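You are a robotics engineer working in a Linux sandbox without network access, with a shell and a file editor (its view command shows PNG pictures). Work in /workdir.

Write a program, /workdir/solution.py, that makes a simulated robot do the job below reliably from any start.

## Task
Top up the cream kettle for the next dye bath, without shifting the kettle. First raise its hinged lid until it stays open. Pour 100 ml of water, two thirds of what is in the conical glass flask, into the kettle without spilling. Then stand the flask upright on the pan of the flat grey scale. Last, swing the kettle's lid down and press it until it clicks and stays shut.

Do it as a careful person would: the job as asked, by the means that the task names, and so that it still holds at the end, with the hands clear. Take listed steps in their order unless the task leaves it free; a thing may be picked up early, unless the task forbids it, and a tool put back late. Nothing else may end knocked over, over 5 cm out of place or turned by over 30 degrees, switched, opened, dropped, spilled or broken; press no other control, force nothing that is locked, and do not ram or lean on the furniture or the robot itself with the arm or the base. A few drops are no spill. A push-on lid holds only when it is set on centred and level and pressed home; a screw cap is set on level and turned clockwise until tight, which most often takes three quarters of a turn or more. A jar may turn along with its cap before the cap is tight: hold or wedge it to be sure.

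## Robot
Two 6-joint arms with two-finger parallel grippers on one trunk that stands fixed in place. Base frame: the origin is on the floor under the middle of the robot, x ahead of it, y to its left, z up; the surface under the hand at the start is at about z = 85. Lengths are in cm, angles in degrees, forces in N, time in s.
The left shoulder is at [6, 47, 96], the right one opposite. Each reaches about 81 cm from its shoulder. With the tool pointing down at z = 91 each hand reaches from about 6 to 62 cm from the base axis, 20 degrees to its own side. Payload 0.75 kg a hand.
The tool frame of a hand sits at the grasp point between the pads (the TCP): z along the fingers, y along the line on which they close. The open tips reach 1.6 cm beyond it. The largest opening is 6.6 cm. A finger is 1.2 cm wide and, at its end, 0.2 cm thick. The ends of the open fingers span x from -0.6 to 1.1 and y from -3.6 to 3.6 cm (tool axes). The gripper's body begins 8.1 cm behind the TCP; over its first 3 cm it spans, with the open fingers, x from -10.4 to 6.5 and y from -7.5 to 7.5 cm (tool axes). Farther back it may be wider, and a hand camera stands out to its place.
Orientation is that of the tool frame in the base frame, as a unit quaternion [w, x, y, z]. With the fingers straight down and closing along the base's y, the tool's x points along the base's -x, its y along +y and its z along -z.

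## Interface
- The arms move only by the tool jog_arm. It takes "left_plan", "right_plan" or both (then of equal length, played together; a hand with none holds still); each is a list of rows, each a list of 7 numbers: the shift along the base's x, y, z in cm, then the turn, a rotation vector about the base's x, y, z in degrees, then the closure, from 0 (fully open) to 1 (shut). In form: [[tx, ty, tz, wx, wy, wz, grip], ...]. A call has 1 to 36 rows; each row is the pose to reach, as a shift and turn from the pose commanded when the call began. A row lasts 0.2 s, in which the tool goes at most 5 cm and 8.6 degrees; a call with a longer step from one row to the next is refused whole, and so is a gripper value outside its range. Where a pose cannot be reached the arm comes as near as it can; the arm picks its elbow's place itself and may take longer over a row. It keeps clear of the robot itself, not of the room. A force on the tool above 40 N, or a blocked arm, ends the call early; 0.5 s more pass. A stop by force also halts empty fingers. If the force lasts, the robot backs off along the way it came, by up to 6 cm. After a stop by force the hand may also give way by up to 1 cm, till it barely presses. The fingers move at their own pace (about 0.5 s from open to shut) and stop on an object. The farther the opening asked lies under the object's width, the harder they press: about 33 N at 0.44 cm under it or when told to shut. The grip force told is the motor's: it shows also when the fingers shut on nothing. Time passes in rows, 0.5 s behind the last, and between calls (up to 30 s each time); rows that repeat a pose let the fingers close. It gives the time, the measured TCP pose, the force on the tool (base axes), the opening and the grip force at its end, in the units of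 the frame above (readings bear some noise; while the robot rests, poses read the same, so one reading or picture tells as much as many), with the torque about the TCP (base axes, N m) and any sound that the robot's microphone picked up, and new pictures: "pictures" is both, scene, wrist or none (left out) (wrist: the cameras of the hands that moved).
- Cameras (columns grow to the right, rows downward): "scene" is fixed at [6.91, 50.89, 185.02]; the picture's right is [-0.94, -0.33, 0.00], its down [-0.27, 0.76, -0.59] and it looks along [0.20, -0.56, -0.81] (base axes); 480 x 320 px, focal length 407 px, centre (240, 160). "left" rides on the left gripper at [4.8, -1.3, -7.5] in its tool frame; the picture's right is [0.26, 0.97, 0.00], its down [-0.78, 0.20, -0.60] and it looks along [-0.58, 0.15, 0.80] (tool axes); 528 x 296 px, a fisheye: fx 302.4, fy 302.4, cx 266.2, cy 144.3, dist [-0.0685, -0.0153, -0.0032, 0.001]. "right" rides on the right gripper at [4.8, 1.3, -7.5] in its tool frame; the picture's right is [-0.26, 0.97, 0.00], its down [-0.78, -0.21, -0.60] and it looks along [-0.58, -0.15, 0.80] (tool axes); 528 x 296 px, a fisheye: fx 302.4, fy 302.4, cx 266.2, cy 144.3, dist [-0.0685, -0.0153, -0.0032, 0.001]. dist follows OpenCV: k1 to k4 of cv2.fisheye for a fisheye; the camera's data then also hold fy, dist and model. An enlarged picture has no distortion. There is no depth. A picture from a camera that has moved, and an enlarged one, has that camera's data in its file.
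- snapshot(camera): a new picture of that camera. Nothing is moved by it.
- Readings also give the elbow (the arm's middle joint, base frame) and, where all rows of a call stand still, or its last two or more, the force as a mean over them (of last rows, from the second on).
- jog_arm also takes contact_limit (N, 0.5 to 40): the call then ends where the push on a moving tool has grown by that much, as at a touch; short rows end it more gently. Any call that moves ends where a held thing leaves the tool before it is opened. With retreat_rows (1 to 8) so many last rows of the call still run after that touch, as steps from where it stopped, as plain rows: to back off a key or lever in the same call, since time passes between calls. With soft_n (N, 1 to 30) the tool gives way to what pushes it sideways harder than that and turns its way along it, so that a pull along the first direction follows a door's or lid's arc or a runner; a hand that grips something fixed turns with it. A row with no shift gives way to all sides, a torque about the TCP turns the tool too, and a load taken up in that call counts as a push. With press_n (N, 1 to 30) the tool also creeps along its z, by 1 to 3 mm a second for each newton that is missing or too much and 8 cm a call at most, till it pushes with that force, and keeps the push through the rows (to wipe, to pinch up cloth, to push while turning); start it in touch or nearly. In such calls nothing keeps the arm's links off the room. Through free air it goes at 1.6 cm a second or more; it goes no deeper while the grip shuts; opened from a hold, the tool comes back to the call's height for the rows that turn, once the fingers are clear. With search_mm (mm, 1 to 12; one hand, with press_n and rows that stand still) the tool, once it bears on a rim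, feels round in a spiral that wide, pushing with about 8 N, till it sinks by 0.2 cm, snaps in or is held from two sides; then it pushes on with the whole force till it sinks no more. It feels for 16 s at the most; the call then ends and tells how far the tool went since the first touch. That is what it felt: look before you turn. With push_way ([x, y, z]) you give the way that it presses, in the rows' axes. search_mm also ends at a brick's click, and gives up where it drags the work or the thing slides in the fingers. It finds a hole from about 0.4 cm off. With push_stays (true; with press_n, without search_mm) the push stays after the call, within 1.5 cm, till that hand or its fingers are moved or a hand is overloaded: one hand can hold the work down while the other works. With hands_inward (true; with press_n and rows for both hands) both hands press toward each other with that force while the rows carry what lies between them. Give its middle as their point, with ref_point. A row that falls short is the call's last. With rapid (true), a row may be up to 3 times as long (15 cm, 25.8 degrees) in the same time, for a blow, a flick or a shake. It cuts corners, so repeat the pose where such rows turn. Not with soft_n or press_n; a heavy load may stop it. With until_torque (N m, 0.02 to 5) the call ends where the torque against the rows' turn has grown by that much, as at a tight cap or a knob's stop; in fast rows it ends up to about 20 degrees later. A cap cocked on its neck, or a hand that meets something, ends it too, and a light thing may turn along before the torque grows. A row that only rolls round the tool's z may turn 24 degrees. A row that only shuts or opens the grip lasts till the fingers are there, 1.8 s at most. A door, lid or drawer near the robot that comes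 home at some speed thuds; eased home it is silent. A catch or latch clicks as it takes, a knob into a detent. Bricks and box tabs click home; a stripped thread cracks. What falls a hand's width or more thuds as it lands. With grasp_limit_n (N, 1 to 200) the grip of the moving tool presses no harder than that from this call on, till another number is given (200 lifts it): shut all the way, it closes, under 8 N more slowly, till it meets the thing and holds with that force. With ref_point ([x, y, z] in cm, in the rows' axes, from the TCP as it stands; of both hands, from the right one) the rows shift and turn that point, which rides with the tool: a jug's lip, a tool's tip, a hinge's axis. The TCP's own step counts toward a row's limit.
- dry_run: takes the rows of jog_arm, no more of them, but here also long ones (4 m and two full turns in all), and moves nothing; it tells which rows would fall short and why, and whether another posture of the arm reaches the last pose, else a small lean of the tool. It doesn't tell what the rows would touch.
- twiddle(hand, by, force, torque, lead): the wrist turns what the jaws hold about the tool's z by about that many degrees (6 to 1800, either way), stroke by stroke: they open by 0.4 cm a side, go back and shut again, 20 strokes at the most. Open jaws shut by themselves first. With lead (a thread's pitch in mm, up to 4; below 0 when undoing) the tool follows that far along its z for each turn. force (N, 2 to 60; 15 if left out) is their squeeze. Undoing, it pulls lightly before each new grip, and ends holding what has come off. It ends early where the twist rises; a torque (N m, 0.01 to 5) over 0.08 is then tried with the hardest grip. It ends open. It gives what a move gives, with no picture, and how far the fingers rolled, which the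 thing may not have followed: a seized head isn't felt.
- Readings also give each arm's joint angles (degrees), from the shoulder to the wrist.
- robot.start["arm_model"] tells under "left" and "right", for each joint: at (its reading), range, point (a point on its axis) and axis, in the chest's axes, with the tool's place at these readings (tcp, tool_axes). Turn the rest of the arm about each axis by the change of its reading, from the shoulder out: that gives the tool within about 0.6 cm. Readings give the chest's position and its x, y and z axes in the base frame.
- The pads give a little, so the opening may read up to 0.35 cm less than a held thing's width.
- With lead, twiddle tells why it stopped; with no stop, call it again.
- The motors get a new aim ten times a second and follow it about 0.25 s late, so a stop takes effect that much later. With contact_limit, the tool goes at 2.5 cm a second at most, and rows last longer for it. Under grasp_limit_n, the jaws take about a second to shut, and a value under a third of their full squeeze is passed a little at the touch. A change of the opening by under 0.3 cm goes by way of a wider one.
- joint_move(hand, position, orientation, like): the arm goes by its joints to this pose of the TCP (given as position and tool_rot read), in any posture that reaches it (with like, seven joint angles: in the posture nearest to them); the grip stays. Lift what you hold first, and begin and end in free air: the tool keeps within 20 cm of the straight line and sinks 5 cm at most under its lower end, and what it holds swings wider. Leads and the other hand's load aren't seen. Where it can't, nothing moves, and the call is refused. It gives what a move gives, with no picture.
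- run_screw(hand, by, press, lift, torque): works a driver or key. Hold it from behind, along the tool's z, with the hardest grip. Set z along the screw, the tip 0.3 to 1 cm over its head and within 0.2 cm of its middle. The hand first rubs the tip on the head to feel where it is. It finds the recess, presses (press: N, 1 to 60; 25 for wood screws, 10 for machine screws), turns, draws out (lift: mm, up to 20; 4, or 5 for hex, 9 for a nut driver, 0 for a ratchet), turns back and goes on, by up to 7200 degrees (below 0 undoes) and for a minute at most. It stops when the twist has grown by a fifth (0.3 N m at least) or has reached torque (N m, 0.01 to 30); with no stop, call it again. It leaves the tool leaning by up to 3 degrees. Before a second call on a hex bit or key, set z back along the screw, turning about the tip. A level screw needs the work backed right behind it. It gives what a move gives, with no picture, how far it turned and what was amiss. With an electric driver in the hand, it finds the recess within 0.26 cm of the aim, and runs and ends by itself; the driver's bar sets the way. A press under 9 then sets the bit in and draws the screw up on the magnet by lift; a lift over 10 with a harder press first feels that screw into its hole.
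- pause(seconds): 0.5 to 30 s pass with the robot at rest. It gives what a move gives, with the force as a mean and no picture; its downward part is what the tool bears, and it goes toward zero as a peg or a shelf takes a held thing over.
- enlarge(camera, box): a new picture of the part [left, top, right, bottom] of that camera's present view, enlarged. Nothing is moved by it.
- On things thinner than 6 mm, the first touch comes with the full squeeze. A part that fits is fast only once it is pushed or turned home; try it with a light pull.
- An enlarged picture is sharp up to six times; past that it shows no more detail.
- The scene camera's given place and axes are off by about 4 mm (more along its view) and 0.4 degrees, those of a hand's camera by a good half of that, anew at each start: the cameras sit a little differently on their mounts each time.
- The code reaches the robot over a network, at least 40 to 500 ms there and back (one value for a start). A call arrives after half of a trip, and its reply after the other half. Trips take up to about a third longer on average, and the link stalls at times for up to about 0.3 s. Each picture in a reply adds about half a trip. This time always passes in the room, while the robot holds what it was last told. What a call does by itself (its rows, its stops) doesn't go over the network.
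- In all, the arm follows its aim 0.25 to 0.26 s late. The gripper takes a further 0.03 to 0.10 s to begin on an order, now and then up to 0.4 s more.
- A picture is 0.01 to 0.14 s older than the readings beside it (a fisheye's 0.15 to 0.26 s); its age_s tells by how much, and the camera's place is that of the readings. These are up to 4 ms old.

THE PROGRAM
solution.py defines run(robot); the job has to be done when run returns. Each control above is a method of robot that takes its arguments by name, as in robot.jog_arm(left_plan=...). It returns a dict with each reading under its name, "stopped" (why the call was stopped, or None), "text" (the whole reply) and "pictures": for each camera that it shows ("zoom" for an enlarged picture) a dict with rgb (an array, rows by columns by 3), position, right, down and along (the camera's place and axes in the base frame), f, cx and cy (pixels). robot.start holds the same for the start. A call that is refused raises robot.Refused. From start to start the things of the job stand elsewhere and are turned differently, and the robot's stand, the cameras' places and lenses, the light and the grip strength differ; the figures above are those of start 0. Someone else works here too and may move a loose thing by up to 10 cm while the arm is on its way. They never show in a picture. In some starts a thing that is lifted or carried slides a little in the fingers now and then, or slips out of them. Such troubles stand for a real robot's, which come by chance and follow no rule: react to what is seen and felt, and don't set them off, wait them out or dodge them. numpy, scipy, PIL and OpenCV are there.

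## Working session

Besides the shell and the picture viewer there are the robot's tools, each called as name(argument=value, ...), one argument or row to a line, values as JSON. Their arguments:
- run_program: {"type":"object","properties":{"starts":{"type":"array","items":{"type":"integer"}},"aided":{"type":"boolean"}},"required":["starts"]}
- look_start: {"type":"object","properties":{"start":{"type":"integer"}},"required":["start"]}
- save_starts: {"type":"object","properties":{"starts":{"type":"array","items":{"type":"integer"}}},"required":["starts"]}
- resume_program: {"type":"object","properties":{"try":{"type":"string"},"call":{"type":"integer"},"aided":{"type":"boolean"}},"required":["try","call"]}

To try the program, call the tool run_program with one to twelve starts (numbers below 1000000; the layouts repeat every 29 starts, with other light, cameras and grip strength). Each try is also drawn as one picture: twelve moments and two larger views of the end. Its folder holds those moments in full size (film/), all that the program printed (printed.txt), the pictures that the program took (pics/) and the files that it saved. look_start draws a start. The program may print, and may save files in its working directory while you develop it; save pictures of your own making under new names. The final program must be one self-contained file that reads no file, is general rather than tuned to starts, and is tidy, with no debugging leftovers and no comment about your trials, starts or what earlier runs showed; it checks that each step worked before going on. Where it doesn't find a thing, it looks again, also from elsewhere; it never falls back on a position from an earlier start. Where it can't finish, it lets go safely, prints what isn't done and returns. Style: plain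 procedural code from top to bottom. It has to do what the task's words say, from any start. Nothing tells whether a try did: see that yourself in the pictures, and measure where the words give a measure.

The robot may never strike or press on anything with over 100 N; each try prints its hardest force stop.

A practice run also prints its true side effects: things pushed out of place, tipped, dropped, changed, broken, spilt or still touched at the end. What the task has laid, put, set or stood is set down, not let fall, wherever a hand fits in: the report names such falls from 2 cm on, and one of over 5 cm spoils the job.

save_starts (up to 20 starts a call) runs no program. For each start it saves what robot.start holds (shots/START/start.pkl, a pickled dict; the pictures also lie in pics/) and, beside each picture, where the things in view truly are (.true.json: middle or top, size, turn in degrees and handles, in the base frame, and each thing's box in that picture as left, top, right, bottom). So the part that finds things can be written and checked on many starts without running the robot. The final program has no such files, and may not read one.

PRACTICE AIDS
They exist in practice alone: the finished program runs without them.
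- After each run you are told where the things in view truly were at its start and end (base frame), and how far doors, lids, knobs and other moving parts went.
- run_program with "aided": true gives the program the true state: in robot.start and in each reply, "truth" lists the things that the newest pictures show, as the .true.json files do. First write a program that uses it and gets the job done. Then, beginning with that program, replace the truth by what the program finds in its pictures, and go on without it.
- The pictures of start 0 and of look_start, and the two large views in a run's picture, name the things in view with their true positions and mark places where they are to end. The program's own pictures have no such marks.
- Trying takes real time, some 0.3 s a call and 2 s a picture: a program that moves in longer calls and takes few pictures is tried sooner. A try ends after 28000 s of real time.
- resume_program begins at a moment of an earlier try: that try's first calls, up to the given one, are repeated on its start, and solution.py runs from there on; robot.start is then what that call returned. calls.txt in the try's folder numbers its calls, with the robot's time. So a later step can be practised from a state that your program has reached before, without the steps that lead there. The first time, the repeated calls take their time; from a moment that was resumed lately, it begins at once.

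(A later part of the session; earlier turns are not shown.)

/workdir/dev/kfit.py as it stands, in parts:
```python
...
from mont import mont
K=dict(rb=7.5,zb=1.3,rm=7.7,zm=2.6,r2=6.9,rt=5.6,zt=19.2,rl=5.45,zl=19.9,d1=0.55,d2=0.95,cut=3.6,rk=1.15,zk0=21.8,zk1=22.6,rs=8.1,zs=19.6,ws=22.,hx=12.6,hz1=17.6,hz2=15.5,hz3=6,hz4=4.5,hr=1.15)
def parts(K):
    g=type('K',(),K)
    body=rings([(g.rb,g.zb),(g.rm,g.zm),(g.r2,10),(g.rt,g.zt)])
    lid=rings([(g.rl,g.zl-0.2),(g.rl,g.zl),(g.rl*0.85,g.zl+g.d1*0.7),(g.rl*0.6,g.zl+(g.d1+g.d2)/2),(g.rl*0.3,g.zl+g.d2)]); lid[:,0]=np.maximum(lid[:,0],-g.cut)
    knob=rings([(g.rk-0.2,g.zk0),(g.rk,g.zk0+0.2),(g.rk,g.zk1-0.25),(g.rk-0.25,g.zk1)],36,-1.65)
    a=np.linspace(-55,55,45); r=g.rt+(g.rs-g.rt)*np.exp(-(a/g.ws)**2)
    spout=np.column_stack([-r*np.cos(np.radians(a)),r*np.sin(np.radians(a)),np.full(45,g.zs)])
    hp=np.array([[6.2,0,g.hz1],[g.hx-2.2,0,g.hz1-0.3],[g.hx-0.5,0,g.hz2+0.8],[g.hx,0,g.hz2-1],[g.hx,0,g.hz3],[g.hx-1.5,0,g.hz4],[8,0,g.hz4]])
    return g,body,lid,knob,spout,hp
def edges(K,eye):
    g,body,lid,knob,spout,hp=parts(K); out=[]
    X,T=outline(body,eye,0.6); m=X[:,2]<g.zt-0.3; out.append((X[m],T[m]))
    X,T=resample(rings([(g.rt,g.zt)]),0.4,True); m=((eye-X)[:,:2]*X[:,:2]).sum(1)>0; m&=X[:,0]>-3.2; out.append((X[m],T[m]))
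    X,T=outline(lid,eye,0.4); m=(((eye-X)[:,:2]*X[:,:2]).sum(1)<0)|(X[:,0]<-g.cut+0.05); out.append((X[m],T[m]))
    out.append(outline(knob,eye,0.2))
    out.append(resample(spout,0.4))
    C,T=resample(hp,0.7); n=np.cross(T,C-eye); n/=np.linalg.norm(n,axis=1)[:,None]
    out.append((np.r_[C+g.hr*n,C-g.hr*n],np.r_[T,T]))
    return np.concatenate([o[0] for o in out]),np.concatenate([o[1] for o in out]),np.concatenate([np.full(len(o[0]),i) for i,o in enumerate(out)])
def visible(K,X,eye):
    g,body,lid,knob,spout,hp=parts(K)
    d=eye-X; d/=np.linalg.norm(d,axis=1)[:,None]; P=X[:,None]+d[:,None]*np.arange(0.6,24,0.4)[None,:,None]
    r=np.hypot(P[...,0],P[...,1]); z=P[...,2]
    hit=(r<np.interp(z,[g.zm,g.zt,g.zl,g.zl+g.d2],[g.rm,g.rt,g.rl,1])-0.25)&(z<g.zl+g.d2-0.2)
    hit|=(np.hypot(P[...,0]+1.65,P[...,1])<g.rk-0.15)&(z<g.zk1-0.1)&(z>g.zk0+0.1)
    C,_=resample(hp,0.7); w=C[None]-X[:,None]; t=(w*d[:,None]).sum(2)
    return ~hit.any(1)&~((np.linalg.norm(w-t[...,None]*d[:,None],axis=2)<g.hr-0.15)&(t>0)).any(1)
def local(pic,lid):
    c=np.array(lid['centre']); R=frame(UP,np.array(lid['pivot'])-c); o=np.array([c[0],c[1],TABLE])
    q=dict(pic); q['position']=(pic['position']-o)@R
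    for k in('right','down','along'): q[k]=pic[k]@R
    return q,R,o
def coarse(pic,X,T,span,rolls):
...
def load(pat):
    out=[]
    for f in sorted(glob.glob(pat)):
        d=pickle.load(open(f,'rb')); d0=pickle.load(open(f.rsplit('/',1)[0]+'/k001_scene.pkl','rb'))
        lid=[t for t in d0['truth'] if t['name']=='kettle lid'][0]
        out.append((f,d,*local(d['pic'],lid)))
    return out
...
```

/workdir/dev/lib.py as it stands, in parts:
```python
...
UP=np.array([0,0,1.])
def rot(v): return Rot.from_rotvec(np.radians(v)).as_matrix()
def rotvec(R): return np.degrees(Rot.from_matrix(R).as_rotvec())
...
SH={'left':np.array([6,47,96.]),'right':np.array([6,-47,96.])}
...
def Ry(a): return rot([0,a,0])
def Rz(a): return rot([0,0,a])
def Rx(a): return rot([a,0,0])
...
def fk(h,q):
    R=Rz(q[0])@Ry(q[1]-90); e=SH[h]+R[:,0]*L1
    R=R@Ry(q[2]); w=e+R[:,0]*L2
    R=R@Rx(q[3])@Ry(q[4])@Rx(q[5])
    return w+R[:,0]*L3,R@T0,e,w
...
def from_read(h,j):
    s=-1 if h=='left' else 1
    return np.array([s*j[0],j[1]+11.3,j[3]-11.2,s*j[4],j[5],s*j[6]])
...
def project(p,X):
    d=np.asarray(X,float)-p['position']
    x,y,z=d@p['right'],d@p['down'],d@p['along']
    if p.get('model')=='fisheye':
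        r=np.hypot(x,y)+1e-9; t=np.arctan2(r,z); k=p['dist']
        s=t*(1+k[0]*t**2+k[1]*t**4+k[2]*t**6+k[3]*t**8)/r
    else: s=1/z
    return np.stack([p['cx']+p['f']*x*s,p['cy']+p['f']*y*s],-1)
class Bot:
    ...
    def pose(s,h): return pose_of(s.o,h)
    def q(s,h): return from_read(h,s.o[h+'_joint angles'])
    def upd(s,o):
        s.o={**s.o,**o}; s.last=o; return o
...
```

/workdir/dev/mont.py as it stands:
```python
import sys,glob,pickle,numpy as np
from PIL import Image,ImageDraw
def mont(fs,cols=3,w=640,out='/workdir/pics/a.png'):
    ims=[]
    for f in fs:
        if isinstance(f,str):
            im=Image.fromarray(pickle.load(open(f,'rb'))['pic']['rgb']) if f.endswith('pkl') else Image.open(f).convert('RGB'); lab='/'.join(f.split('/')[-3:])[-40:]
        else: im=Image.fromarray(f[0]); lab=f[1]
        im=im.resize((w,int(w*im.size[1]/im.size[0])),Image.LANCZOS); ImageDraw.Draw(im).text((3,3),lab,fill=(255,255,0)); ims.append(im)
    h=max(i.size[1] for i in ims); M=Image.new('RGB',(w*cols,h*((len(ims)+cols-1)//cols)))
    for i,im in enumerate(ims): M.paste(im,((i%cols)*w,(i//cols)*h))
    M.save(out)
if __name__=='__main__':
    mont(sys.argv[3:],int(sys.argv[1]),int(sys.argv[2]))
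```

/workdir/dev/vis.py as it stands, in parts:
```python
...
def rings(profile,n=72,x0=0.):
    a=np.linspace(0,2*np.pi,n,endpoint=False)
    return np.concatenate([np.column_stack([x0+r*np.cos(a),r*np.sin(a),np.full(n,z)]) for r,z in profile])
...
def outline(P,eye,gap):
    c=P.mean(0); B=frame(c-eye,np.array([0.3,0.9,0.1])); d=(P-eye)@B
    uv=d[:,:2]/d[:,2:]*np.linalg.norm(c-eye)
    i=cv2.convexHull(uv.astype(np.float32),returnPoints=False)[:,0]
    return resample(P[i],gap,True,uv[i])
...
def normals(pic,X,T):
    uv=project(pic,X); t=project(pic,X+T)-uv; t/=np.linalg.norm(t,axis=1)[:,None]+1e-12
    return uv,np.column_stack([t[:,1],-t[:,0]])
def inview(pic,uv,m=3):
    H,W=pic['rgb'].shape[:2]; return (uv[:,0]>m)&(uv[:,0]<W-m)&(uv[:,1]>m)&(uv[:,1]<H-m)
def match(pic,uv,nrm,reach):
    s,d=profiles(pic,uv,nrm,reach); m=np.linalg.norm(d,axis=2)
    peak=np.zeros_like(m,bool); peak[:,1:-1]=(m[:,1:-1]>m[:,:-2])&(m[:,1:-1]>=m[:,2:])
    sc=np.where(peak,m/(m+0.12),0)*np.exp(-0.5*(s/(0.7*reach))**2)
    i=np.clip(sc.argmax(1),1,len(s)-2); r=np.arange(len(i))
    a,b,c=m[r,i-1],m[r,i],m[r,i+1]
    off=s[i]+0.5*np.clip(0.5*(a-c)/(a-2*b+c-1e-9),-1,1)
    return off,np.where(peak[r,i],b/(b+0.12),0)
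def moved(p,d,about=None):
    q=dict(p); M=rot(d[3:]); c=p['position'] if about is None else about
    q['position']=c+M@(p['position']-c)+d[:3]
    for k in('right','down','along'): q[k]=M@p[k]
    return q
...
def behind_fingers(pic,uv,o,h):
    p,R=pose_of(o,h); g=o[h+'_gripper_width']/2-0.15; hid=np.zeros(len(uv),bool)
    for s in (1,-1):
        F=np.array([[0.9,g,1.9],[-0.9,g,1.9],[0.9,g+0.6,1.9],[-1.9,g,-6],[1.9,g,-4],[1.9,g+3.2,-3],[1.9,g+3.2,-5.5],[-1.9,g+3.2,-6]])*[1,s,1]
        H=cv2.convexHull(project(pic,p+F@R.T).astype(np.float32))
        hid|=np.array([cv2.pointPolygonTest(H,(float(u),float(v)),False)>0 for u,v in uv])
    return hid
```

run_program(
  starts=[2,3,13],
  aided=true,
)

```text
start 2: the program ran to its end; ended at 135 s after 73 calls; force stops 0; side effects: none; picture: runs/008_start2/film.png
truly, at the start (base frame, cm): kettle lid middle [47.5, 14.4, 104.9], turned to -0.0 degrees (shut 0.0, open 82.0); conical flask middle [36.8, -32.0, 92.2], turned 67.0 degrees; kettle middle [48.6, 11.8, 94.8], turned -65.0 degrees; yarn scale pan top [50.8, -15.0, 86.8], turned -90.0 degrees; wad of wool waste middle [34.5, -50.5, 85.7], turned 10.0 degrees; wad of wool waste middle [40.0, -53.5, 85.7], turned -40.0 degrees; wad of wool waste middle [46.0, -51.5, 85.7], turned -90.0 degrees; yarn scale tare button middle [40.4, -20.5, 86.9], slid to -0.0 (shut 0.0, open 0.2); empty paper tube middle [55.0, -64.0, 86.4], turned 90.0 degrees; lint roller middle [65.2, -34.9, 87.6], turned 0.0 degrees
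truly, at the end (base frame, cm): kettle lid middle [47.5, 14.4, 104.9], turned to -0.0 degrees (shut 0.0, open 82.0); conical flask middle [36.8, -32.0, 92.2], turned 67.0 degrees; kettle middle [48.6, 11.8, 94.8], turned -65.0 degrees; yarn scale pan top [50.8, -15.0, 86.8], turned -90.0 degrees; kettle switch middle [40.9, 5.6, 87.2], turned to -0.0 degrees (shut 0.0, open 14.0); wad of wool waste middle [34.5, -50.5, 85.7], turned 10.0 degrees; wad of wool waste middle [40.0, -53.5, 85.7], turned -40.0 degrees; navy yarn ball middle [65.6, 22.6, 87.3], turned -173.0 degrees; wad of wool waste middle [46.0, -51.5, 85.7], turned -90.0 degrees; silver marl yarn cop middle [78.7, 23.2, 91.9], turned 83.0 degrees; yarn scale tare button middle [40.4, -20.5, 86.9], slid to -0.0 (shut 0.0, open 0.2); denim heather yarn cop middle [75.5, 18.5, 87.5], turned -70.0 degrees; empty paper tube middle [55.0, -64.0, 86.4], turned 90.0 degrees; shaggy cream yarn cop middle [78.6, 30.2, 90.1], turned 66.0 degrees; lint roller middle [65.2, -34.9, 87.6], turned 0.0 degrees; yarn scale middle [49.0, -15.0, 85.9], turned -90.0 degrees
truly, parts that move: kettle lid turns from 0 (shut) to 82 (open) degrees: -0 at the start, -0 to -0 on the way, -0 at the end; yarn scale tare button slides from 0 (shut) to 2 (open) mm: -0 at the start, -0 to -0 on the way, -0 at the end; kettle switch turns from 0 (shut) to 14 (open) degrees: -0 at the start, -0 to -0 on the way, -0 at the end

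start 3: the program ran to its end; ended at 143 s after 73 calls; force stops 0; side effects: none; picture: runs/008_start3/film.png
truly, at the start (base frame, cm): kettle lid middle [38.0, 11.5, 104.9], turned to -0.0 degrees (shut 0.0, open 82.0); conical flask middle [28.9, -35.0, 92.2], turned 40.0 degrees; kettle middle [38.9, 14.2, 94.8], turned 72.0 degrees; yarn scale pan top [45.8, -15.0, 86.8], turned -90.0 degrees; wad of wool waste middle [29.5, -50.5, 85.7], turned 10.0 degrees; wad of wool waste middle [35.0, -53.5, 85.7], turned -40.0 degrees; wad of wool waste middle [41.0, -51.5, 85.7], turned -90.0 degrees; empty paper tube middle [50.0, -64.0, 86.4], turned 90.0 degrees; yarn scale tare button middle [35.4, -20.5, 86.9], slid to -0.0 (shut 0.0, open 0.2); lint roller middle [60.2, -34.9, 87.6], turned 0.0 degrees; threaded madder yarn cop middle [70.0, -59.0, 101.8], turned -90.0 degrees; rust yarn cop middle [53.5, 72.5, 87.6], turned 83.0 degrees
truly, at the end (base frame, cm): kettle lid middle [38.0, 11.5, 104.9], turned to -0.0 degrees (shut 0.0, open 82.0); conical flask middle [28.9, -35.0, 92.2], turned 40.0 degrees; kettle middle [38.9, 14.2, 94.8], turned 72.0 degrees; yarn scale pan top [45.8, -15.0, 86.8], turned -90.0 degrees; kettle switch middle [48.8, 13.5, 87.2], turned to -0.0 degrees (shut 0.0, open 14.0); navy yarn ball middle [60.6, 22.6, 87.3], turned -173.0 degrees; wad of wool waste middle [29.5, -50.5, 85.7], turned 10.0 degrees; wad of wool waste middle [35.0, -53.5, 85.7], turned -40.0 degrees; wad of wool waste middle [41.0, -51.5, 85.7], turned -90.0 degrees; silver marl yarn cop middle [73.7, 23.2, 91.9], turned 83.0 degrees; denim heather yarn cop middle [70.5, 18.5, 87.5], turned -70.0 degrees; shaggy cream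 yarn cop middle [73.6, 30.2, 90.1], turned 66.0 degrees; empty paper tube middle [50.0, -64.0, 86.4], turned 90.0 degrees; yarn scale tare button middle [35.4, -20.5, 86.9], slid to -0.0 (shut 0.0, open 0.2); lint roller middle [60.2, -34.9, 87.6], turned 0.0 degrees; black and white yarn ball middle [80.1, 16.2, 88.0], turned 111.0 degrees
truly, parts that move: kettle lid turns from 0 (shut) to 82 (open) degrees: -0 at the start, -0 to -0 on the way, -0 at the end; yarn scale tare button slides from 0 (shut) to 2 (open) mm: -0 at the start, -0 to -0 on the way, -0 at the end; kettle switch turns from 0 (shut) to 14 (open) degrees: -0 at the start, -0 to -0 on the way, -0 at the end

start 13: the program ran to its end; ended at 148 s after 72 calls; force stops 0; side effects: none; picture: runs/008_start13/film.png
truly, at the start (base frame, cm): kettle lid middle [37.5, 16.1, 104.9], turned to -0.0 degrees (shut 0.0, open 82.0); conical flask middle [33.1, -39.3, 92.2], turned -171.0 degrees; kettle middle [35.4, 14.2, 94.8], turned -136.0 degrees; yarn scale pan top [45.8, -15.0, 86.8], turned -90.0 degrees; wad of wool waste middle [29.5, -50.5, 85.7], turned 10.0 degrees; wad of wool waste middle [35.0, -53.5, 85.7], turned -40.0 degrees; wad of wool waste middle [41.0, -51.5, 85.7], turned -90.0 degrees; empty paper tube middle [50.0, -64.0, 86.4], turned 90.0 degrees; yarn scale tare button middle [35.4, -20.5, 86.9], slid to -0.0 (shut 0.0, open 0.2); lint roller middle [60.2, -34.9, 87.6], turned 0.0 degrees; kettle switch middle [27.0, 19.5, 87.2], turned to -0.0 degrees (shut 0.0, open 14.0); rust yarn cop middle [53.5, 72.5, 87.6], turned 83.0 degrees; threaded madder yarn cop middle [70.0, -59.0, 101.8], turned -90.0 degrees
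truly, at the end (base frame, cm): kettle lid middle [37.5, 16.1, 104.9], turned to -0.0 degrees (shut 0.0, open 82.0); conical flask middle [33.1, -39.3, 92.2], turned -171.0 degrees; kettle middle [35.4, 14.2, 94.8], turned -136.0 degrees; yarn scale pan top [45.8, -15.0, 86.8], turned -90.0 degrees; wad of wool waste middle [29.5, -50.5, 85.7], turned 10.0 degrees; wad of wool waste middle [35.0, -53.5, 85.7], turned -40.0 degrees; wad of wool waste middle [41.0, -51.5, 85.7], turned -90.0 degrees; empty paper tube middle [50.0, -64.0, 86.4], turned 90.0 degrees; yarn scale tare button middle [35.4, -20.5, 86.9], slid to -0.0 (shut 0.0, open 0.2); lint roller middle [60.2, -34.9, 87.6], turned 0.0 degrees; navy yarn ball middle [60.6, 22.6, 87.3], turned -173.0 degrees; threaded madder yarn cop middle [70.0, -59.0, 101.8], turned -90.0 degrees; yarn scale middle [44.0, -15.0, 85.9], turned -90.0 degrees; silver marl yarn cop middle [73.7, 23.2, 91.9], turned 83.0 degrees
truly, parts that move: kettle lid turns from 0 (shut) to 82 (open) degrees: -0 at the start, -0 to -0 on the way, -0 at the end; yarn scale tare button slides from 0 (shut) to 2 (open) mm: -0 at the start, -0 to -0 on the way, -0 at the end; kettle switch turns from 0 (shut) to 14 (open) degrees: -0 at the start, -0 to -0 on the way, -0 at the end
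```

```bash
cd /workdir/dev; head -8 ../runs/008_start3/log.txt; python3 - <<'E'
s=open('kfit.py').read()
s=s.replace("hr=1.15)","hr=1.15,kx=1.5,kb=0.25,sb=6.6,hb=0.4,hw=1.8)")
s=s.replace("rings([(g.rk-0.2,g.zk0),(g.rk,g.zk0+0.2),(g.rk,g.zk1-0.25),(g.rk-0.25,g.zk1)],36,-1.65)","rings([(g.rk-g.kb,g.zk0),(g.rk,g.zk0+g.kb),(g.rk,g.zk1-g.kb),(g.rk-g.kb,g.zk1)],36,-g.kx)")
s=s.replace("m=X[:,2]<g.zt-0.3;","m=(X[:,2]<g.zt-0.3)&~((X[:,0]<-4.2)&(X[:,2]>12));")
s=s.replace("np.hypot(P[...,0]+1.65","np.hypot(P[...,0]+g.kx")
s=s.replace("m&=X[:,0]>-3.2;","m&=(X[:,0]>-4.2)&(X[:,0]<5.4);")
s=s.replace("    return np.concatenate([o[0]","    if eye[0]>-3: out.append(outline(rings([(g.hb,-g.hw),(g.hb,g.hw)],16)[:,[0,2,1]]+[g.sb,0,19.9],eye,0.4))\n    return np.concatenate([o[0]")
s=s.replace("sb=6.6","sb=5.9")
open('kfit.py','w').write(s)
E
cat > kcal.py <<'E'
from kfit import *
from scipy.spatial import cKDTree
K.update(pickle.load(open('K.pkl','rb')))
if len(sys.argv)>1: K.update(zk0=21.55,zk1=22.45,kx=1.55,d1=0.3,d2=0.9)
def torques(h,q):
    p,R,e,w=fk(h,q); R0=Rz(q[0]); R2=R0@Ry(q[1]-90+q[2]); R4=R2@Rx(q[3])
    ax=[UP,R0[:,1],R0[:,1],R2[:,0],R4[:,1],R[:,2]]; at=[SH[h],SH[h],e,w,w,w]
    ms=[((SH[h]+e)/2+(e-SH[h])*0.15,0.8,1),((e+w)/2-(w-e)*0.05,0.75,2),(w+R[:,2]*4.5,0.25,4),(w+R[:,2]*10-R[:,0]*1.5,0.55,5)]
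    return np.array([sum(np.cross(c-at[j],-UP*m*9.8/100)@ax[j] for c,m,k in ms if k>=j) for j in range(6)])
def campose(d,x,mode):
    h='left'; o=d['o']; q=from_read(h,o[h+'_joint angles']); t=d.setdefault('tau',torques(h,q)) if 'tau' not in d else d['tau']
    dq=x[:6]+x[12:18]*t*(mode>0)+x[18:24]*np.tanh(t/0.03)*(mode>1)
    p0,R0=fk(h,q)[:2]; p1,R1=fk(h,q+dq)[:2]; M=R1@R0.T
    pic=d['pic']; B=np.column_stack([pic[k] for k in('right','down','along')])
    return p1+M@(pic['position']-p0)+R1@x[6:9],M@B@rot(x[9:12])
def setcam(pic,c,B,R,o):
    q=dict(pic); q['position']=(c-o)@R; B=R.T@B
    q['right'],q['down'],q['along']=B.T; return q
def keepmask(d,p,uv,X):
    m=visible(K,X,p['position'])&inview(p,uv)
    if p.get('model'): m&=~behind_fingers(d['pic'],uv,d['o'],'left')
    return m
def matches(d,p,reach):
    X,T,lab=edges(K,p['position']); uv,n=normals(p,X,T); m=keepmask(d,p,uv,X); X,uv,n,lab=X[m],uv[m],n[m],lab[m]
    off,w=match(p,uv,n,reach); return X,n,uv+n*off[:,None],w,lab
SIG=np.r_[np.full(6,3.),np.full(3,.25),np.full(3,.3),np.full(6,.5),np.full(6,.5)]
ALL=[]
for run in sorted(glob.glob('/workdir/runs/008_start*')):
    D=load(run+'/k*leftK.pkl'); st=[]
    for f,d,pic,R,o in D:
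        X,T,_=edges(K,pic['position']); m=visible(K,X,pic['position']); st.append(coarse(pic,X[m],T[m],45,np.arange(-8,9,2)))
    x=np.zeros(24)
    for mode,reaches in ((0,(8,8,5,3)),(1,(3,2.5)),(2,(2.5,2.5))):
        for reach in reaches:
            M=[matches(D[i][1],st[i],reach) for i in range(len(D))]
            def f_(x): return np.concatenate([w*((project(setcam(pic,*campose(d,x,mode),R,o),X)-tg)*n).sum(1) for (f,d,pic,R,o),(X,n,tg,w,lab) in zip(D,M)]+[x/SIG])
            x=least_squares(f_,x,loss='soft_l1' if reach>5 else 'cauchy',f_scale=max(0.7,reach/4),max_nfev=12).x
            st=[setcam(pic,*campose(d,x,mode),R,o) for f,d,pic,R,o in D]
        E=[];fr=[]
        for (f,d,pic,R,o),p0 in zip(D,st):
            p=p0
            for reach in (5,3,2.5):
                X,n,tg,w,lab=matches(d,p,reach)
                e=least_squares(lambda e: np.r_[w*((project(moved(p,e),X)-tg)*n).sum(1),(moved(p,e)['position']-p0['position'])*3,e[3:]],np.zeros(6),loss='cauchy',f_scale=0.7).x; p=moved(p,e)
            kn=np.array([-1.5,0,22]); B0=np.column_stack([p0[k] for k in('right','down','along')]);B1=np.column_stack([p[k] for k in('right','down','along')])
            E.append(np.r_[R@(B0@B1.T@(kn-p['position'])+p0['position']-kn),rotvec(B1@B0.T)]); fr.append(p)
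        E=np.array(E); print(run[-7:],mode,'x',x.round(2)[:12+6*mode].tolist(),'\n   knob err rms',np.sqrt((E**2).mean(0)).round(2),'max',np.abs(E).max(0).round(2))
    ALL+=[(d,p) for (f,d,pic,R,o),p in zip(D,fr)]
pickle.dump(ALL,open('/tmp/all.pkl','wb'))
keys=list(K)
for it in range(6):
    A=np.eye(len(keys))*3; b=np.zeros(len(keys))
    for i,(d,p) in enumerate(ALL):
        X,n,tg,w,lab=matches(d,p,3.5 if it<3 else 2.5); sig=np.array([.15,.15,.15,.3,.3,.3])
        p=moved(p,least_squares(lambda e: np.r_[w*((project(moved(p,e),X)-tg)*n).sum(1),e/sig],np.zeros(6),loss='cauchy',f_scale=0.7,max_nfev=4).x); ALL[i]=(d,p)
        def res(K):
            X2,T2,l2=edges(K,p['position']); u2,n2=normals(p,X2,T2)
            j=cKDTree(np.c_[u2,l2*1000]).query(np.c_[tg,lab*1000])[1]
            return ((u2[j]-tg)*n2[j]).sum(1)*np.sign((n2[j]*n).sum(1))
        r=res(K); W=w/np.sqrt(1+(r/0.8)**2)
        J=np.column_stack([np.clip((res({**K,k:K[k]+0.04})-r)/0.04,-60,60) for k in keys])*W[:,None]
        Jp=np.column_stack([((project(moved(p,e*1e-3),X)-project(p,X))*n).sum(1)/1e-3 for e in np.eye(6)])*W[:,None]
        H=np.linalg.inv(Jp.T@Jp+np.diag(4/sig**2)); A+=J.T@J-J.T@Jp@H@Jp.T@J; b+=J.T@(W*r)
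    A[keys.index('zl'),keys.index('zl')]+=1e6
    for k,v in zip(keys,-np.linalg.solve(A,b)): K[k]+=float(np.clip(v*1.5,-0.3,0.3))
print({k:round(v,2) for k,v in K.items()}); pickle.dump(K,open('K.pkl','wb'))
E
time python3 kcal.py 1 | tail -1; time python3 kcal.py
```

```text
[-22. -20. 122. -83.  32. -97.] [-0.1  1.  -0.8  3.2 -0.  -2.7] [ 0.3  -0.11 -0.51] 7.8
[ -33.   -9.  102.  -44.   36. -122.] [ 0.2 -0.8  0.8 -1.   0.1  0.5] [-0.36  0.25  0.14] 11.9
[-63.   8.  76.   7.  84. -40.] [ 0.3  1.2 -1.8 -0.8  2.2  0.9] [-0.1  -0.06  0.15] 20.9
[-43.  23.  45. -20. 113. -31.] [-0.3  0.6 -0.7  0.   0.2 -0.5] [ 0.01 -0.25 -0.06] 24.6
[-70.  24.  52.  46. 108.  72.] [ 0.7  0.9 -1.8 -0.8  1.2  1.6] [0.14 0.05 0.12] 31.5
[-50.  23.  49.  18. 101.  86.] [-0.1  0.8  0.6  0.1 -0.2 -0.2] [ 0.07 -0.17 -0.82] 35.2
[-79.  18.  65.  60.  92. 108.] [ 0.1  0.5 -0.9 -1.  -0.2  1.5] [-0.01 -0.39 -0.18] 39.7
[-81.  -1. 115.  92.  49. 121.] [ 0.8 -1.7 -0.2 -3.1 -2.   2.7] [0.02 0.38 0.42] 44.4
{'rb': 7.92, 'zb': 1.23, 'rm': 7.9, 'zm': 2.74, 'r2': 7.12, 'rt': 5.98, 'zt': 19.48, 'rl': 5.92, 'zl': 19.9, 'd1': -0.18, 'd2': 1.0, 'cut': 4.34, 'rk': 1.15, 'zk0': 21.63, 'zk1': 22.45, 'rs': 8.15, 'zs': 19.44, 'ws': 17.92, 'hx': 12.59, 'hz1': 18.02, 'hz2': 15.63, 'hz3': 5.81, 'hz4': 4.05, 'hr': 1.14, 'kx': 1.32, 'kb': 0.15, 'sb': 6.11, 'hb': 0.31, 'hw': 1.92}
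start13 0 x [-1.14, 0.45, -0.14, 2.06, 0.08, 1.06, -0.05, 0.17, 0.13, 0.33, -0.01, 0.13] 
   knob err rms [0.08 0.05 0.1  0.2  0.22 0.45] max [0.16 0.14 0.24 0.5  0.46 1.64]
start13 1 x [-1.07, 0.65, -1.23, 1.93, 0.14, 1.23, -0.03, 0.17, 0.15, 0.26, 0.02, 0.14, -0.0, -0.04, 0.29, -0.19, -0.08, 1.7] 
   knob err rms [0.07 0.05 0.08 0.19 0.21 0.47] max [0.13 0.19 0.18 0.39 0.41 1.56]
start13 2 x [-1.05, 0.59, -1.54, 1.91, 0.14, 1.27, -0.03, 0.17, 0.16, 0.27, 0.04, 0.11, 0.0, -0.03, 0.39, -0.08, -0.3, 12.93, -0.0, 0.02, -0.03, -0.05, 0.03, -0.5] 
   knob err rms [0.07 0.05 0.07 0.19 0.23 0.49] max [0.13 0.21 0.17 0.44 0.46 1.61]
_start2 0 x [-1.4, 0.61, -0.38, 3.1, -0.63, 0.78, -0.04, -0.16, -0.27, 0.21, 0.02, 0.22] 
   knob err rms [0.08 0.07 0.09 0.27 0.24 0.35] max [0.19 0.2  0.18 0.48 0.5  0.8 ]
_start2 1 x [-1.39, 0.92, -0.73, 3.08, -0.61, 0.9, -0.03, -0.15, -0.27, 0.19, 0.04, 0.12, -0.0, -0.06, 0.09, -0.05, -0.03, 0.16] 
   knob err rms [0.09 0.07 0.07 0.31 0.23 0.32] max [0.27 0.17 0.11 0.76 0.51 0.75]
_start2 2 x [-1.4, 0.9, -0.69, 3.09, -0.61, 0.92, -0.03, -0.15, -0.26, 0.19, 0.04, 0.1, 0.0, -0.06, 0.08, -0.01, 0.03, 0.15, -0.0, 0.02, -0.02, -0.02, -0.02, 0.0] 
   knob err rms [0.09 0.06 0.07 0.31 0.23 0.37] max [0.28 0.16 0.11 0.76 0.5  1.05]
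_start3 0 x [-0.98, 0.52, -0.36, 4.44, 0.79, -0.43, -0.27, -0.06, 0.36, 0.1, 0.08, 0.38] 
   knob err rms [0.1  0.07 0.16 0.32 0.4  0.24] max [0.23 0.22 0.46 0.72 1.7  0.52]
_start3 1 x [-0.93, 0.9, -1.04, 4.34, 0.77, -0.06, -0.24, -0.1, 0.36, 0.06, 0.26, 0.1, 0.0, -0.08, 0.18, -0.18, 0.0, 2.71] 
   knob err rms [0.11 0.08 0.12 0.27 0.23 0.26] max [0.32 0.27 0.45 0.62 0.78 0.61]
_start3 2 x [-0.93, 0.98, -0.86, 4.35, 0.77, -0.04, -0.24, -0.11, 0.36, 0.04, 0.28, 0.08, -0.0, -0.1, 0.14, -0.07, 0.01, 6.34, -0.0, 0.02, -0.02, -0.04, -0.0, -0.16] 
   knob err rms [0.11 0.08 0.12 0.28 0.23 0.25] max [0.34 0.28 0.45 0.58 0.78 0.53]
{'rb': 7.93, 'zb': 1.22, 'rm': 7.91, 'zm': 2.72, 'r2': 7.13, 'rt': 5.97, 'zt': 19.51, 'rl': 5.93, 'zl': 19.9, 'd1': 0.01, 'd2': 0.82, 'cut': 4.33, 'rk': 1.15, 'zk0': 21.65, 'zk1': 22.47, 'rs': 8.13, 'zs': 19.47, 'ws': 17.78, 'hx': 12.59, 'hz1': 18.07, 'hz2': 15.57, 'hz3': 5.85, 'hz4': 4.0, 'hr': 1.13, 'kx': 1.29, 'kb': 0.16, 'sb': 6.23, 'hb': 0.35, 'hw': 1.9}
real	0m51.434s
user	1m0.640s
sys	0m1.343s

real	0m53.089s
user	1m3.171s
sys	0m0.986s
```

```bash
cd /workdir/dev; cat > e5.py <<'E'
def run(robot):
    b=Bot(robot); h='left'; log=[]; qc=b.q(h); rng=np.random.default_rng(2)
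    def to(q,rate=5):
        nonlocal qc
        p0,R0=fk(h,qc)[:2]; n=1+int(np.abs(q-qc).max()/rate*1.6); Q=qc+(q-qc)*np.linspace(0,1,n+1)[1:,None]
        for k in range(0,n,36):
            b.upd(robot.jog_arm(left_plan=[[*map(float,p-p0),*map(float,rotvec(R@R0.T)),0] for p,R in [fk(h,x)[:2] for x in Q[k:k+36]]])); p0,R0=fk(h,Q[k:k+36][-1])[:2]
        qc=q; log.append(np.r_[qc,b.q(h),b.o['t'],b.o['left_contact_force']])
    for base in ([-30,0,85,30,50,20],[-40,20,60,70,-40,60],[-20,-20,110,90,-60,-20]):
        base=np.array(base,float); to(base)
        b.upd(robot.pause(seconds=1)); log.append(np.r_[qc,b.q(h),b.o['t'],b.o['left_contact_force']])
        for d in [0.5,1,1.5,2,3,4,3.5,3,2.5,2,1,0,-2,0,2]: to(base+d)
    np.save('log.npy',np.array(log))
E
cat lib.py e5.py > ../solution.py
```

```text
(no output)
```

run_program(
  starts=[21,27],
)

```text
start 21: the program crashed; ended at 39 s after 32 calls; force stops 0; side effects: none; picture: runs/009_start21/film.png
truly, at the start (base frame, cm): kettle lid middle [38.4, 14.6, 104.9], turned to -0.0 degrees (shut 0.0, open 82.0); conical flask middle [32.7, -30.5, 92.2], turned 31.0 degrees; kettle middle [35.9, 13.3, 94.8], turned -151.0 degrees; yarn scale pan top [45.8, -15.0, 86.8], turned -90.0 degrees; wad of wool waste middle [29.5, -50.5, 85.7], turned 10.0 degrees; wad of wool waste middle [35.0, -53.5, 85.7], turned -40.0 degrees; wad of wool waste middle [41.0, -51.5, 85.7], turned -90.0 degrees; kettle switch middle [29.2, 20.6, 87.2], turned to -0.0 degrees (shut 0.0, open 14.0); empty paper tube middle [50.0, -64.0, 86.4], turned 90.0 degrees; lint roller middle [60.2, -34.9, 87.6], turned 0.0 degrees; threaded madder yarn cop middle [70.0, -59.0, 101.8], turned -90.0 degrees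; rust yarn cop middle [53.5, 72.5, 87.6], turned 83.0 degrees
truly, at the end (base frame, cm): kettle lid middle [38.4, 14.6, 104.9], turned to -0.0 degrees (shut 0.0, open 82.0); conical flask middle [32.7, -30.5, 92.2], turned 31.0 degrees; kettle middle [35.9, 13.3, 94.8], turned -151.0 degrees; yarn scale pan top [45.8, -15.0, 86.8], turned -90.0 degrees; wad of wool waste middle [29.5, -50.5, 85.7], turned 10.0 degrees; wad of wool waste middle [35.0, -53.5, 85.7], turned -40.0 degrees; wad of wool waste middle [41.0, -51.5, 85.7], turned -90.0 degrees; empty paper tube middle [50.0, -64.0, 86.4], turned 90.0 degrees; lint roller middle [60.2, -34.9, 87.6], turned 0.0 degrees; silver marl yarn cop middle [73.7, 23.2, 91.9], turned 83.0 degrees; navy yarn ball middle [60.6, 22.6, 87.3], turned -173.0 degrees; threaded madder yarn cop middle [70.0, -59.0, 101.8], turned -90.0 degrees
truly, parts that move: kettle lid turns from 0 (shut) to 82 (open) degrees: -0 at the start, -0 to -0 on the way, -0 at the end; kettle switch turns from 0 (shut) to 14 (open) degrees: -0 at the start, -0 to -0 on the way, -0 at the end
Traceback (most recent call last):
  File "solution.py", line 113, in run
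    for d in [0.5,1,1.5,2,3,4,3.5,3,2.5,2,1,0,-2,0,2]: to(base+d)
                                                       ~~^^^^^^^^
  File "solution.py", line 108, in to
    b.upd(robot.jog_arm(left_plan=[[*map(float,p-p0),*map(float,rotvec(R@R0.T)),0] for p,R in [fk(h,x)[:2] for x in Q[k:k+36]]])); p0,R0=fk(h,Q[k:k+36][-1])[:2]
          ~~~~~~~~~~~~~^^^^^^^^^^^^^^^^^^^^^^^^^^^^^^^^^^^^^^^^^^^^^^^^^^^^^^^^^^^^^^^^^^^^^^^^^^^^^^^^^^^^^^^^^^^^^^^^^^^^^^^^^
Refused: row 1 steps farther than a row can; nothing moved

start 27: the program crashed; ended at 36 s after 32 calls; force stops 0; side effects: none; picture: runs/009_start27/film.png
truly, at the start (base frame, cm): kettle lid middle [38.6, 12.6, 104.9], turned to -0.0 degrees (shut 0.0, open 82.0); conical flask middle [36.2, -27.1, 92.2], turned -28.0 degrees; kettle middle [41.0, 13.9, 94.8], turned 29.0 degrees; yarn scale pan top [50.8, -10.0, 86.8], turned -90.0 degrees; wad of wool waste middle [34.5, -45.5, 85.7], turned 10.0 degrees; wad of wool waste middle [40.0, -48.5, 85.7], turned -40.0 degrees; wad of wool waste middle [46.0, -46.5, 85.7], turned -90.0 degrees; empty paper tube middle [55.0, -59.0, 86.4], turned 90.0 degrees; lint roller middle [65.2, -29.9, 87.6], turned 0.0 degrees
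truly, at the end (base frame, cm): kettle lid middle [38.6, 12.6, 104.9], turned to -0.0 degrees (shut 0.0, open 82.0); conical flask middle [36.2, -27.1, 92.2], turned -28.0 degrees; kettle middle [41.0, 13.9, 94.8], turned 29.0 degrees; yarn scale pan top [50.8, -10.0, 86.8], turned -90.0 degrees; wad of wool waste middle [34.5, -45.5, 85.7], turned 10.0 degrees; wad of wool waste middle [40.0, -48.5, 85.7], turned -40.0 degrees; wad of wool waste middle [46.0, -46.5, 85.7], turned -90.0 degrees; empty paper tube middle [55.0, -59.0, 86.4], turned 90.0 degrees; kettle switch middle [47.9, 6.7, 87.2], turned to -0.0 degrees (shut 0.0, open 14.0); lint roller middle [65.2, -29.9, 87.6], turned 0.0 degrees
truly, parts that move: kettle lid turns from 0 (shut) to 82 (open) degrees: -0 at the start, -0 to -0 on the way, -0 at the end; kettle switch turns from 0 (shut) to 14 (open) degrees: -0 at the start, -0 to -0 on the way, -0 at the end
Traceback (most recent call last):
  File "solution.py", line 113, in run
    for d in [0.5,1,1.5,2,3,4,3.5,3,2.5,2,1,0,-2,0,2]: to(base+d)
                                                       ~~^^^^^^^^
  File "solution.py", line 108, in to
    b.upd(robot.jog_arm(left_plan=[[*map(float,p-p0),*map(float,rotvec(R@R0.T)),0] for p,R in [fk(h,x)[:2] for x in Q[k:k+36]]])); p0,R0=fk(h,Q[k:k+36][-1])[:2]
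          ~~~~~~~~~~~~~^^^^^^^^^^^^^^^^^^^^^^^^^^^^^^^^^^^^^^^^^^^^^^^^^^^^^^^^^^^^^^^^^^^^^^^^^^^^^^^^^^^^^^^^^^^^^^^^^^^^^^^^^
Refused: row 1 steps farther than a row can; nothing moved
```

```bash
cd /workdir; python3 -c "
import numpy as np
np.set_printoptions(suppress=True,linewidth=200,precision=2)
a=np.load('runs/009_start21/log.npy');b=np.load('runs/009_start27/log.npy')
for i,(r,s) in enumerate(zip(a,b)):
    if i<17 or i%17 in (0,1,7,14,16): print(r[0],r[:6]-r[6:12],s[:6]-s[6:12],r[12])
"
```

```text
Traceback (most recent call last):
  File "<string>", line 4, in <module>
    a=np.load('runs/009_start21/log.npy');b=np.load('runs/009_start27/log.npy')
    fid = stack.enter_context(open(os.fspath(file), "rb"))
                              ~~~~^^^^^^^^^^^^^^^^^^^^^^^
FileNotFoundError: [Errno 2] No such file or directory: 'runs/009_start21/log.npy'
```

```bash
cd /workdir/dev; sed -i 's|/rate\*1.6)|/rate*2.6)|' e5.py; cat lib.py e5.py > ../solution.py
```

```text
(no output)
```

run_program(
  starts=[21,27],
  aided=true,
)

```text
start 21: the program ran to its end; ended at 75 s after 53 calls; force stops 0; side effects: none; picture: runs/010_start21/film.png
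truly, at the start (base frame, cm): kettle lid middle [38.4, 14.6, 104.9], turned to -0.0 degrees (shut 0.0, open 82.0); conical flask middle [32.7, -30.5, 92.2], turned 31.0 degrees; kettle middle [35.9, 13.3, 94.8], turned -151.0 degrees; yarn scale pan top [45.8, -15.0, 86.8], turned -90.0 degrees; wad of wool waste middle [29.5, -50.5, 85.7], turned 10.0 degrees; wad of wool waste middle [35.0, -53.5, 85.7], turned -40.0 degrees; wad of wool waste middle [41.0, -51.5, 85.7], turned -90.0 degrees; kettle switch middle [29.2, 20.6, 87.2], turned to -0.0 degrees (shut 0.0, open 14.0); empty paper tube middle [50.0, -64.0, 86.4], turned 90.0 degrees; lint roller middle [60.2, -34.9, 87.6], turned 0.0 degrees; threaded madder yarn cop middle [70.0, -59.0, 101.8], turned -90.0 degrees; rust yarn cop middle [53.5, 72.5, 87.6], turned 83.0 degrees
truly, at the end (base frame, cm): kettle lid middle [38.4, 14.6, 104.9], turned to -0.0 degrees (shut 0.0, open 82.0); conical flask middle [32.7, -30.5, 92.2], turned 31.0 degrees; kettle middle [35.9, 13.3, 94.8], turned -151.0 degrees; yarn scale pan top [45.8, -15.0, 86.8], turned -90.0 degrees; navy yarn ball middle [60.6, 22.6, 87.3], turned -173.0 degrees; wad of wool waste middle [29.5, -50.5, 85.7], turned 10.0 degrees; wad of wool waste middle [35.0, -53.5, 85.7], turned -40.0 degrees; wad of wool waste middle [41.0, -51.5, 85.7], turned -90.0 degrees; kettle switch middle [29.2, 20.6, 87.2], turned to -0.0 degrees (shut 0.0, open 14.0); silver marl yarn cop middle [73.7, 23.2, 91.9], turned 83.0 degrees; shaggy cream yarn cop middle [73.6, 30.2, 90.1], turned 66.0 degrees; denim heather yarn cop middle [70.5, 18.5, 87.5], turned -70.0 degrees; maroon yarn cop middle [69.9, 52.7, 87.3], turned -6.0 degrees; empty paper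 tube middle [50.0, -64.0, 86.4], turned 90.0 degrees; cornflower blue yarn cop middle [78.1, 37.8, 88.2], turned -87.0 degrees; lint roller middle [60.2, -34.9, 87.6], turned 0.0 degrees
truly, parts that move: kettle lid turns from 0 (shut) to 82 (open) degrees: -0 at the start, -0 to -0 on the way, -0 at the end; kettle switch turns from 0 (shut) to 14 (open) degrees: -0 at the start, -0 to -0 on the way, -0 at the end

start 27: the program ran to its end; ended at 65 s after 53 calls; force stops 0; side effects: none; picture: runs/010_start27/film.png
truly, at the start (base frame, cm): kettle lid middle [38.6, 12.6, 104.9], turned to -0.0 degrees (shut 0.0, open 82.0); conical flask middle [36.2, -27.1, 92.2], turned -28.0 degrees; kettle middle [41.0, 13.9, 94.8], turned 29.0 degrees; yarn scale pan top [50.8, -10.0, 86.8], turned -90.0 degrees; wad of wool waste middle [34.5, -45.5, 85.7], turned 10.0 degrees; wad of wool waste middle [40.0, -48.5, 85.7], turned -40.0 degrees; wad of wool waste middle [46.0, -46.5, 85.7], turned -90.0 degrees; empty paper tube middle [55.0, -59.0, 86.4], turned 90.0 degrees; lint roller middle [65.2, -29.9, 87.6], turned 0.0 degrees
truly, at the end (base frame, cm): kettle lid middle [38.6, 12.6, 104.9], turned to -0.0 degrees (shut 0.0, open 82.0); conical flask middle [36.2, -27.1, 92.2], turned -28.0 degrees; kettle middle [41.0, 13.9, 94.8], turned 29.0 degrees; yarn scale pan top [50.8, -10.0, 86.8], turned -90.0 degrees; wad of wool waste middle [34.5, -45.5, 85.7], turned 10.0 degrees; wad of wool waste middle [40.0, -48.5, 85.7], turned -40.0 degrees; wad of wool waste middle [46.0, -46.5, 85.7], turned -90.0 degrees; navy yarn ball middle [65.6, 27.6, 87.3], turned -173.0 degrees; kettle switch middle [47.9, 6.7, 87.2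], turned to -0.0 degrees (shut 0.0, open 14.0); silver marl yarn cop middle [78.7, 28.2, 91.9], turned 83.0 degrees; denim heather yarn cop middle [75.5, 23.5, 87.5], turned -70.0 degrees; empty paper tube middle [55.0, -59.0, 86.4], turned 90.0 degrees; shaggy cream yarn cop middle [78.6, 35.2, 90.1], turned 66.0 degrees; charcoal marl yarn cop middle [85.6, 19.0, 92.5], turned 80.0 degrees; black and white yarn ball middle [85.1, 21.2, 88.0], turned 111.0 degrees; lint roller middle [65.2, -29.9, 87.6], turned 0.0 degrees
truly, parts that move: kettle lid turns from 0 (shut) to 82 (open) degrees: -0 at the start, -0 to -0 on the way, -0 at the end; kettle switch turns from 0 (shut) to 14 (open) degrees: -0 at the start, -0 to -0 on the way, -0 at the end
```

```bash
cd /workdir; python3 -c "
import numpy as np
np.set_printoptions(suppress=True,linewidth=200,precision=2)
a=np.load('runs/010_start21/log.npy');b=np.load('runs/010_start27/log.npy')
for i,(r,s) in enumerate(zip(a,b)):
    if i<17 or i%17 in (0,1,7,14,16): print(r[0],r[:6]-r[6:12],s[:6]-s[6:12],r[12])
"
```

```text
-30.0 [-0.4  0.1  0.3  1.3 -0.2 -1.2] [-0.4  0.3 -0.1  1.1  0.1 -0.7] 6.9
-30.0 [-0.3  0.1  0.1  1.2  0.3 -1. ] [-0.4  0.3 -0.2  1.1  0.1 -0.7] 8.6
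-29.5 [ 0.   0.3  0.1  0.7  0.7 -0.6] [-0.4  0.2  0.   1.5  0.6 -1.4] 9.5
-29.0 [-0.2  0.2  0.1  1.1  0.6 -1.1] [-0.4  0.4  0.   1.4  0.7 -1.3] 10.4
-28.5 [-0.3  0.4 -0.1  1.4  0.7 -1.1] [-0.2  0.3  0.2  1.3  0.6 -1.1] 11.3
-28.0 [-0.2  0.5 -0.1  1.3  0.7 -1. ] [-0.4  0.4 -0.1  1.4  0.8 -1. ] 12.2
-27.0 [-0.2  0.5 -0.1  1.4  0.7 -0.9] [-0.3  0.7 -0.2  1.3  0.8 -1. ] 13.1
-26.0 [-0.1  0.4  0.1  1.4  0.7 -0.8] [-0.1  0.6 -0.3  0.9  0.9 -0.7] 14.1
-26.5 [-0.4 -0.1 -0.5  1.1  0.2 -1.2] [-0.5 -0.  -0.8  1.   0.1 -1.2] 15.1
-27.0 [-0.4 -0.6 -0.7  0.8  0.  -1. ] [-0.3 -0.5 -1.   0.7  0.  -1. ] 15.9
-27.5 [-0.5 -1.1 -0.7  1.1  0.  -1.2] [-0.3 -1.  -1.   0.8  0.  -0.9] 16.9
-28.0 [-0.3 -1.6 -0.6  1.  -0.2 -1.1] [-0.3 -1.4 -0.8  0.9 -0.2 -1.1] 17.8
-29.0 [-0.6 -1.6 -0.4  1.3 -0.2 -1.7] [-0.3 -1.3 -1.1  0.6  0.1 -0.9] 18.7
-30.0 [-0.6 -1.6 -0.6  1.3 -0.2 -1.7] [-0.6 -1.3 -1.   1.1  0.3 -1.2] 19.6
-32.0 [-0.4 -1.4 -1.   0.7  0.3 -1.1] [-0.5 -1.2 -0.9  1.   0.1 -1.2] 20.7
-30.0 [-0.4  0.5 -0.2  1.2  1.  -1.1] [ 0.   0.6 -0.1  1.4  0.4 -0.9] 21.9
-28.0 [-0.1  0.3  0.2  1.2  0.4 -0.9] [ 0.2  0.5  0.1  0.9  0.1 -0.6] 23.0
-40.0 [ -5.5   8.1 -12.3  45.7 -41.3 -12.5] [ -5.2   7.8 -12.6  34.8 -41.1  -1.3] 30.1
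-40.0 [ -5.5   8.  -12.3  45.8 -41.3 -12.5] [ -5.1   7.7 -12.4  35.8 -41.   -2.5] 31.9
-36.0 [ -2.8   1.9  -6.9 -27.3 -43.3  61.9] [ -3.1   2.   -7.1 -30.9 -42.1  65.1] 38.8
-42.0 [ -7.4   3.6 -14.1 -20.1 -42.8  49.5] [ -6.7   9.3 -15.2 -42.3 -38.3  75.7] 45.8
-38.0 [ -4.2  -2.   -6.7 -26.7 -46.9  57.2] [ -4.2   4.5  -9.9 -30.3 -41.6  63.6] 48.4
-20.0 [ -15.6  -29.9   37.   124.6 -143.5 -130.9] [  12.5  -31.4   32.5   88.3  -72.9 -112. ] 58.5
-20.0 [ -15.6  -29.9   37.   124.6 -143.5 -130.9] [  12.5  -31.3   32.4   88.9  -72.9 -112.3] 60.2
-16.0 [ -10.8  -31.1   39.9  120.4 -131.9 -123. ] [ 15.2 -32.8  36.3  62.1 -70.2 -81.8] 65.7
-22.0 [ -18.6  -29.    34.7  126.7 -149.6 -135. ] [  10.5  -30.    30.5  103.2  -76.  -128.8] 72.4
-18.0 [ -13.1  -29.9   38.5  122.6 -137.6 -127.1] [ 13.6 -31.5  34.7  77.1 -71.7 -98.8] 74.6
```

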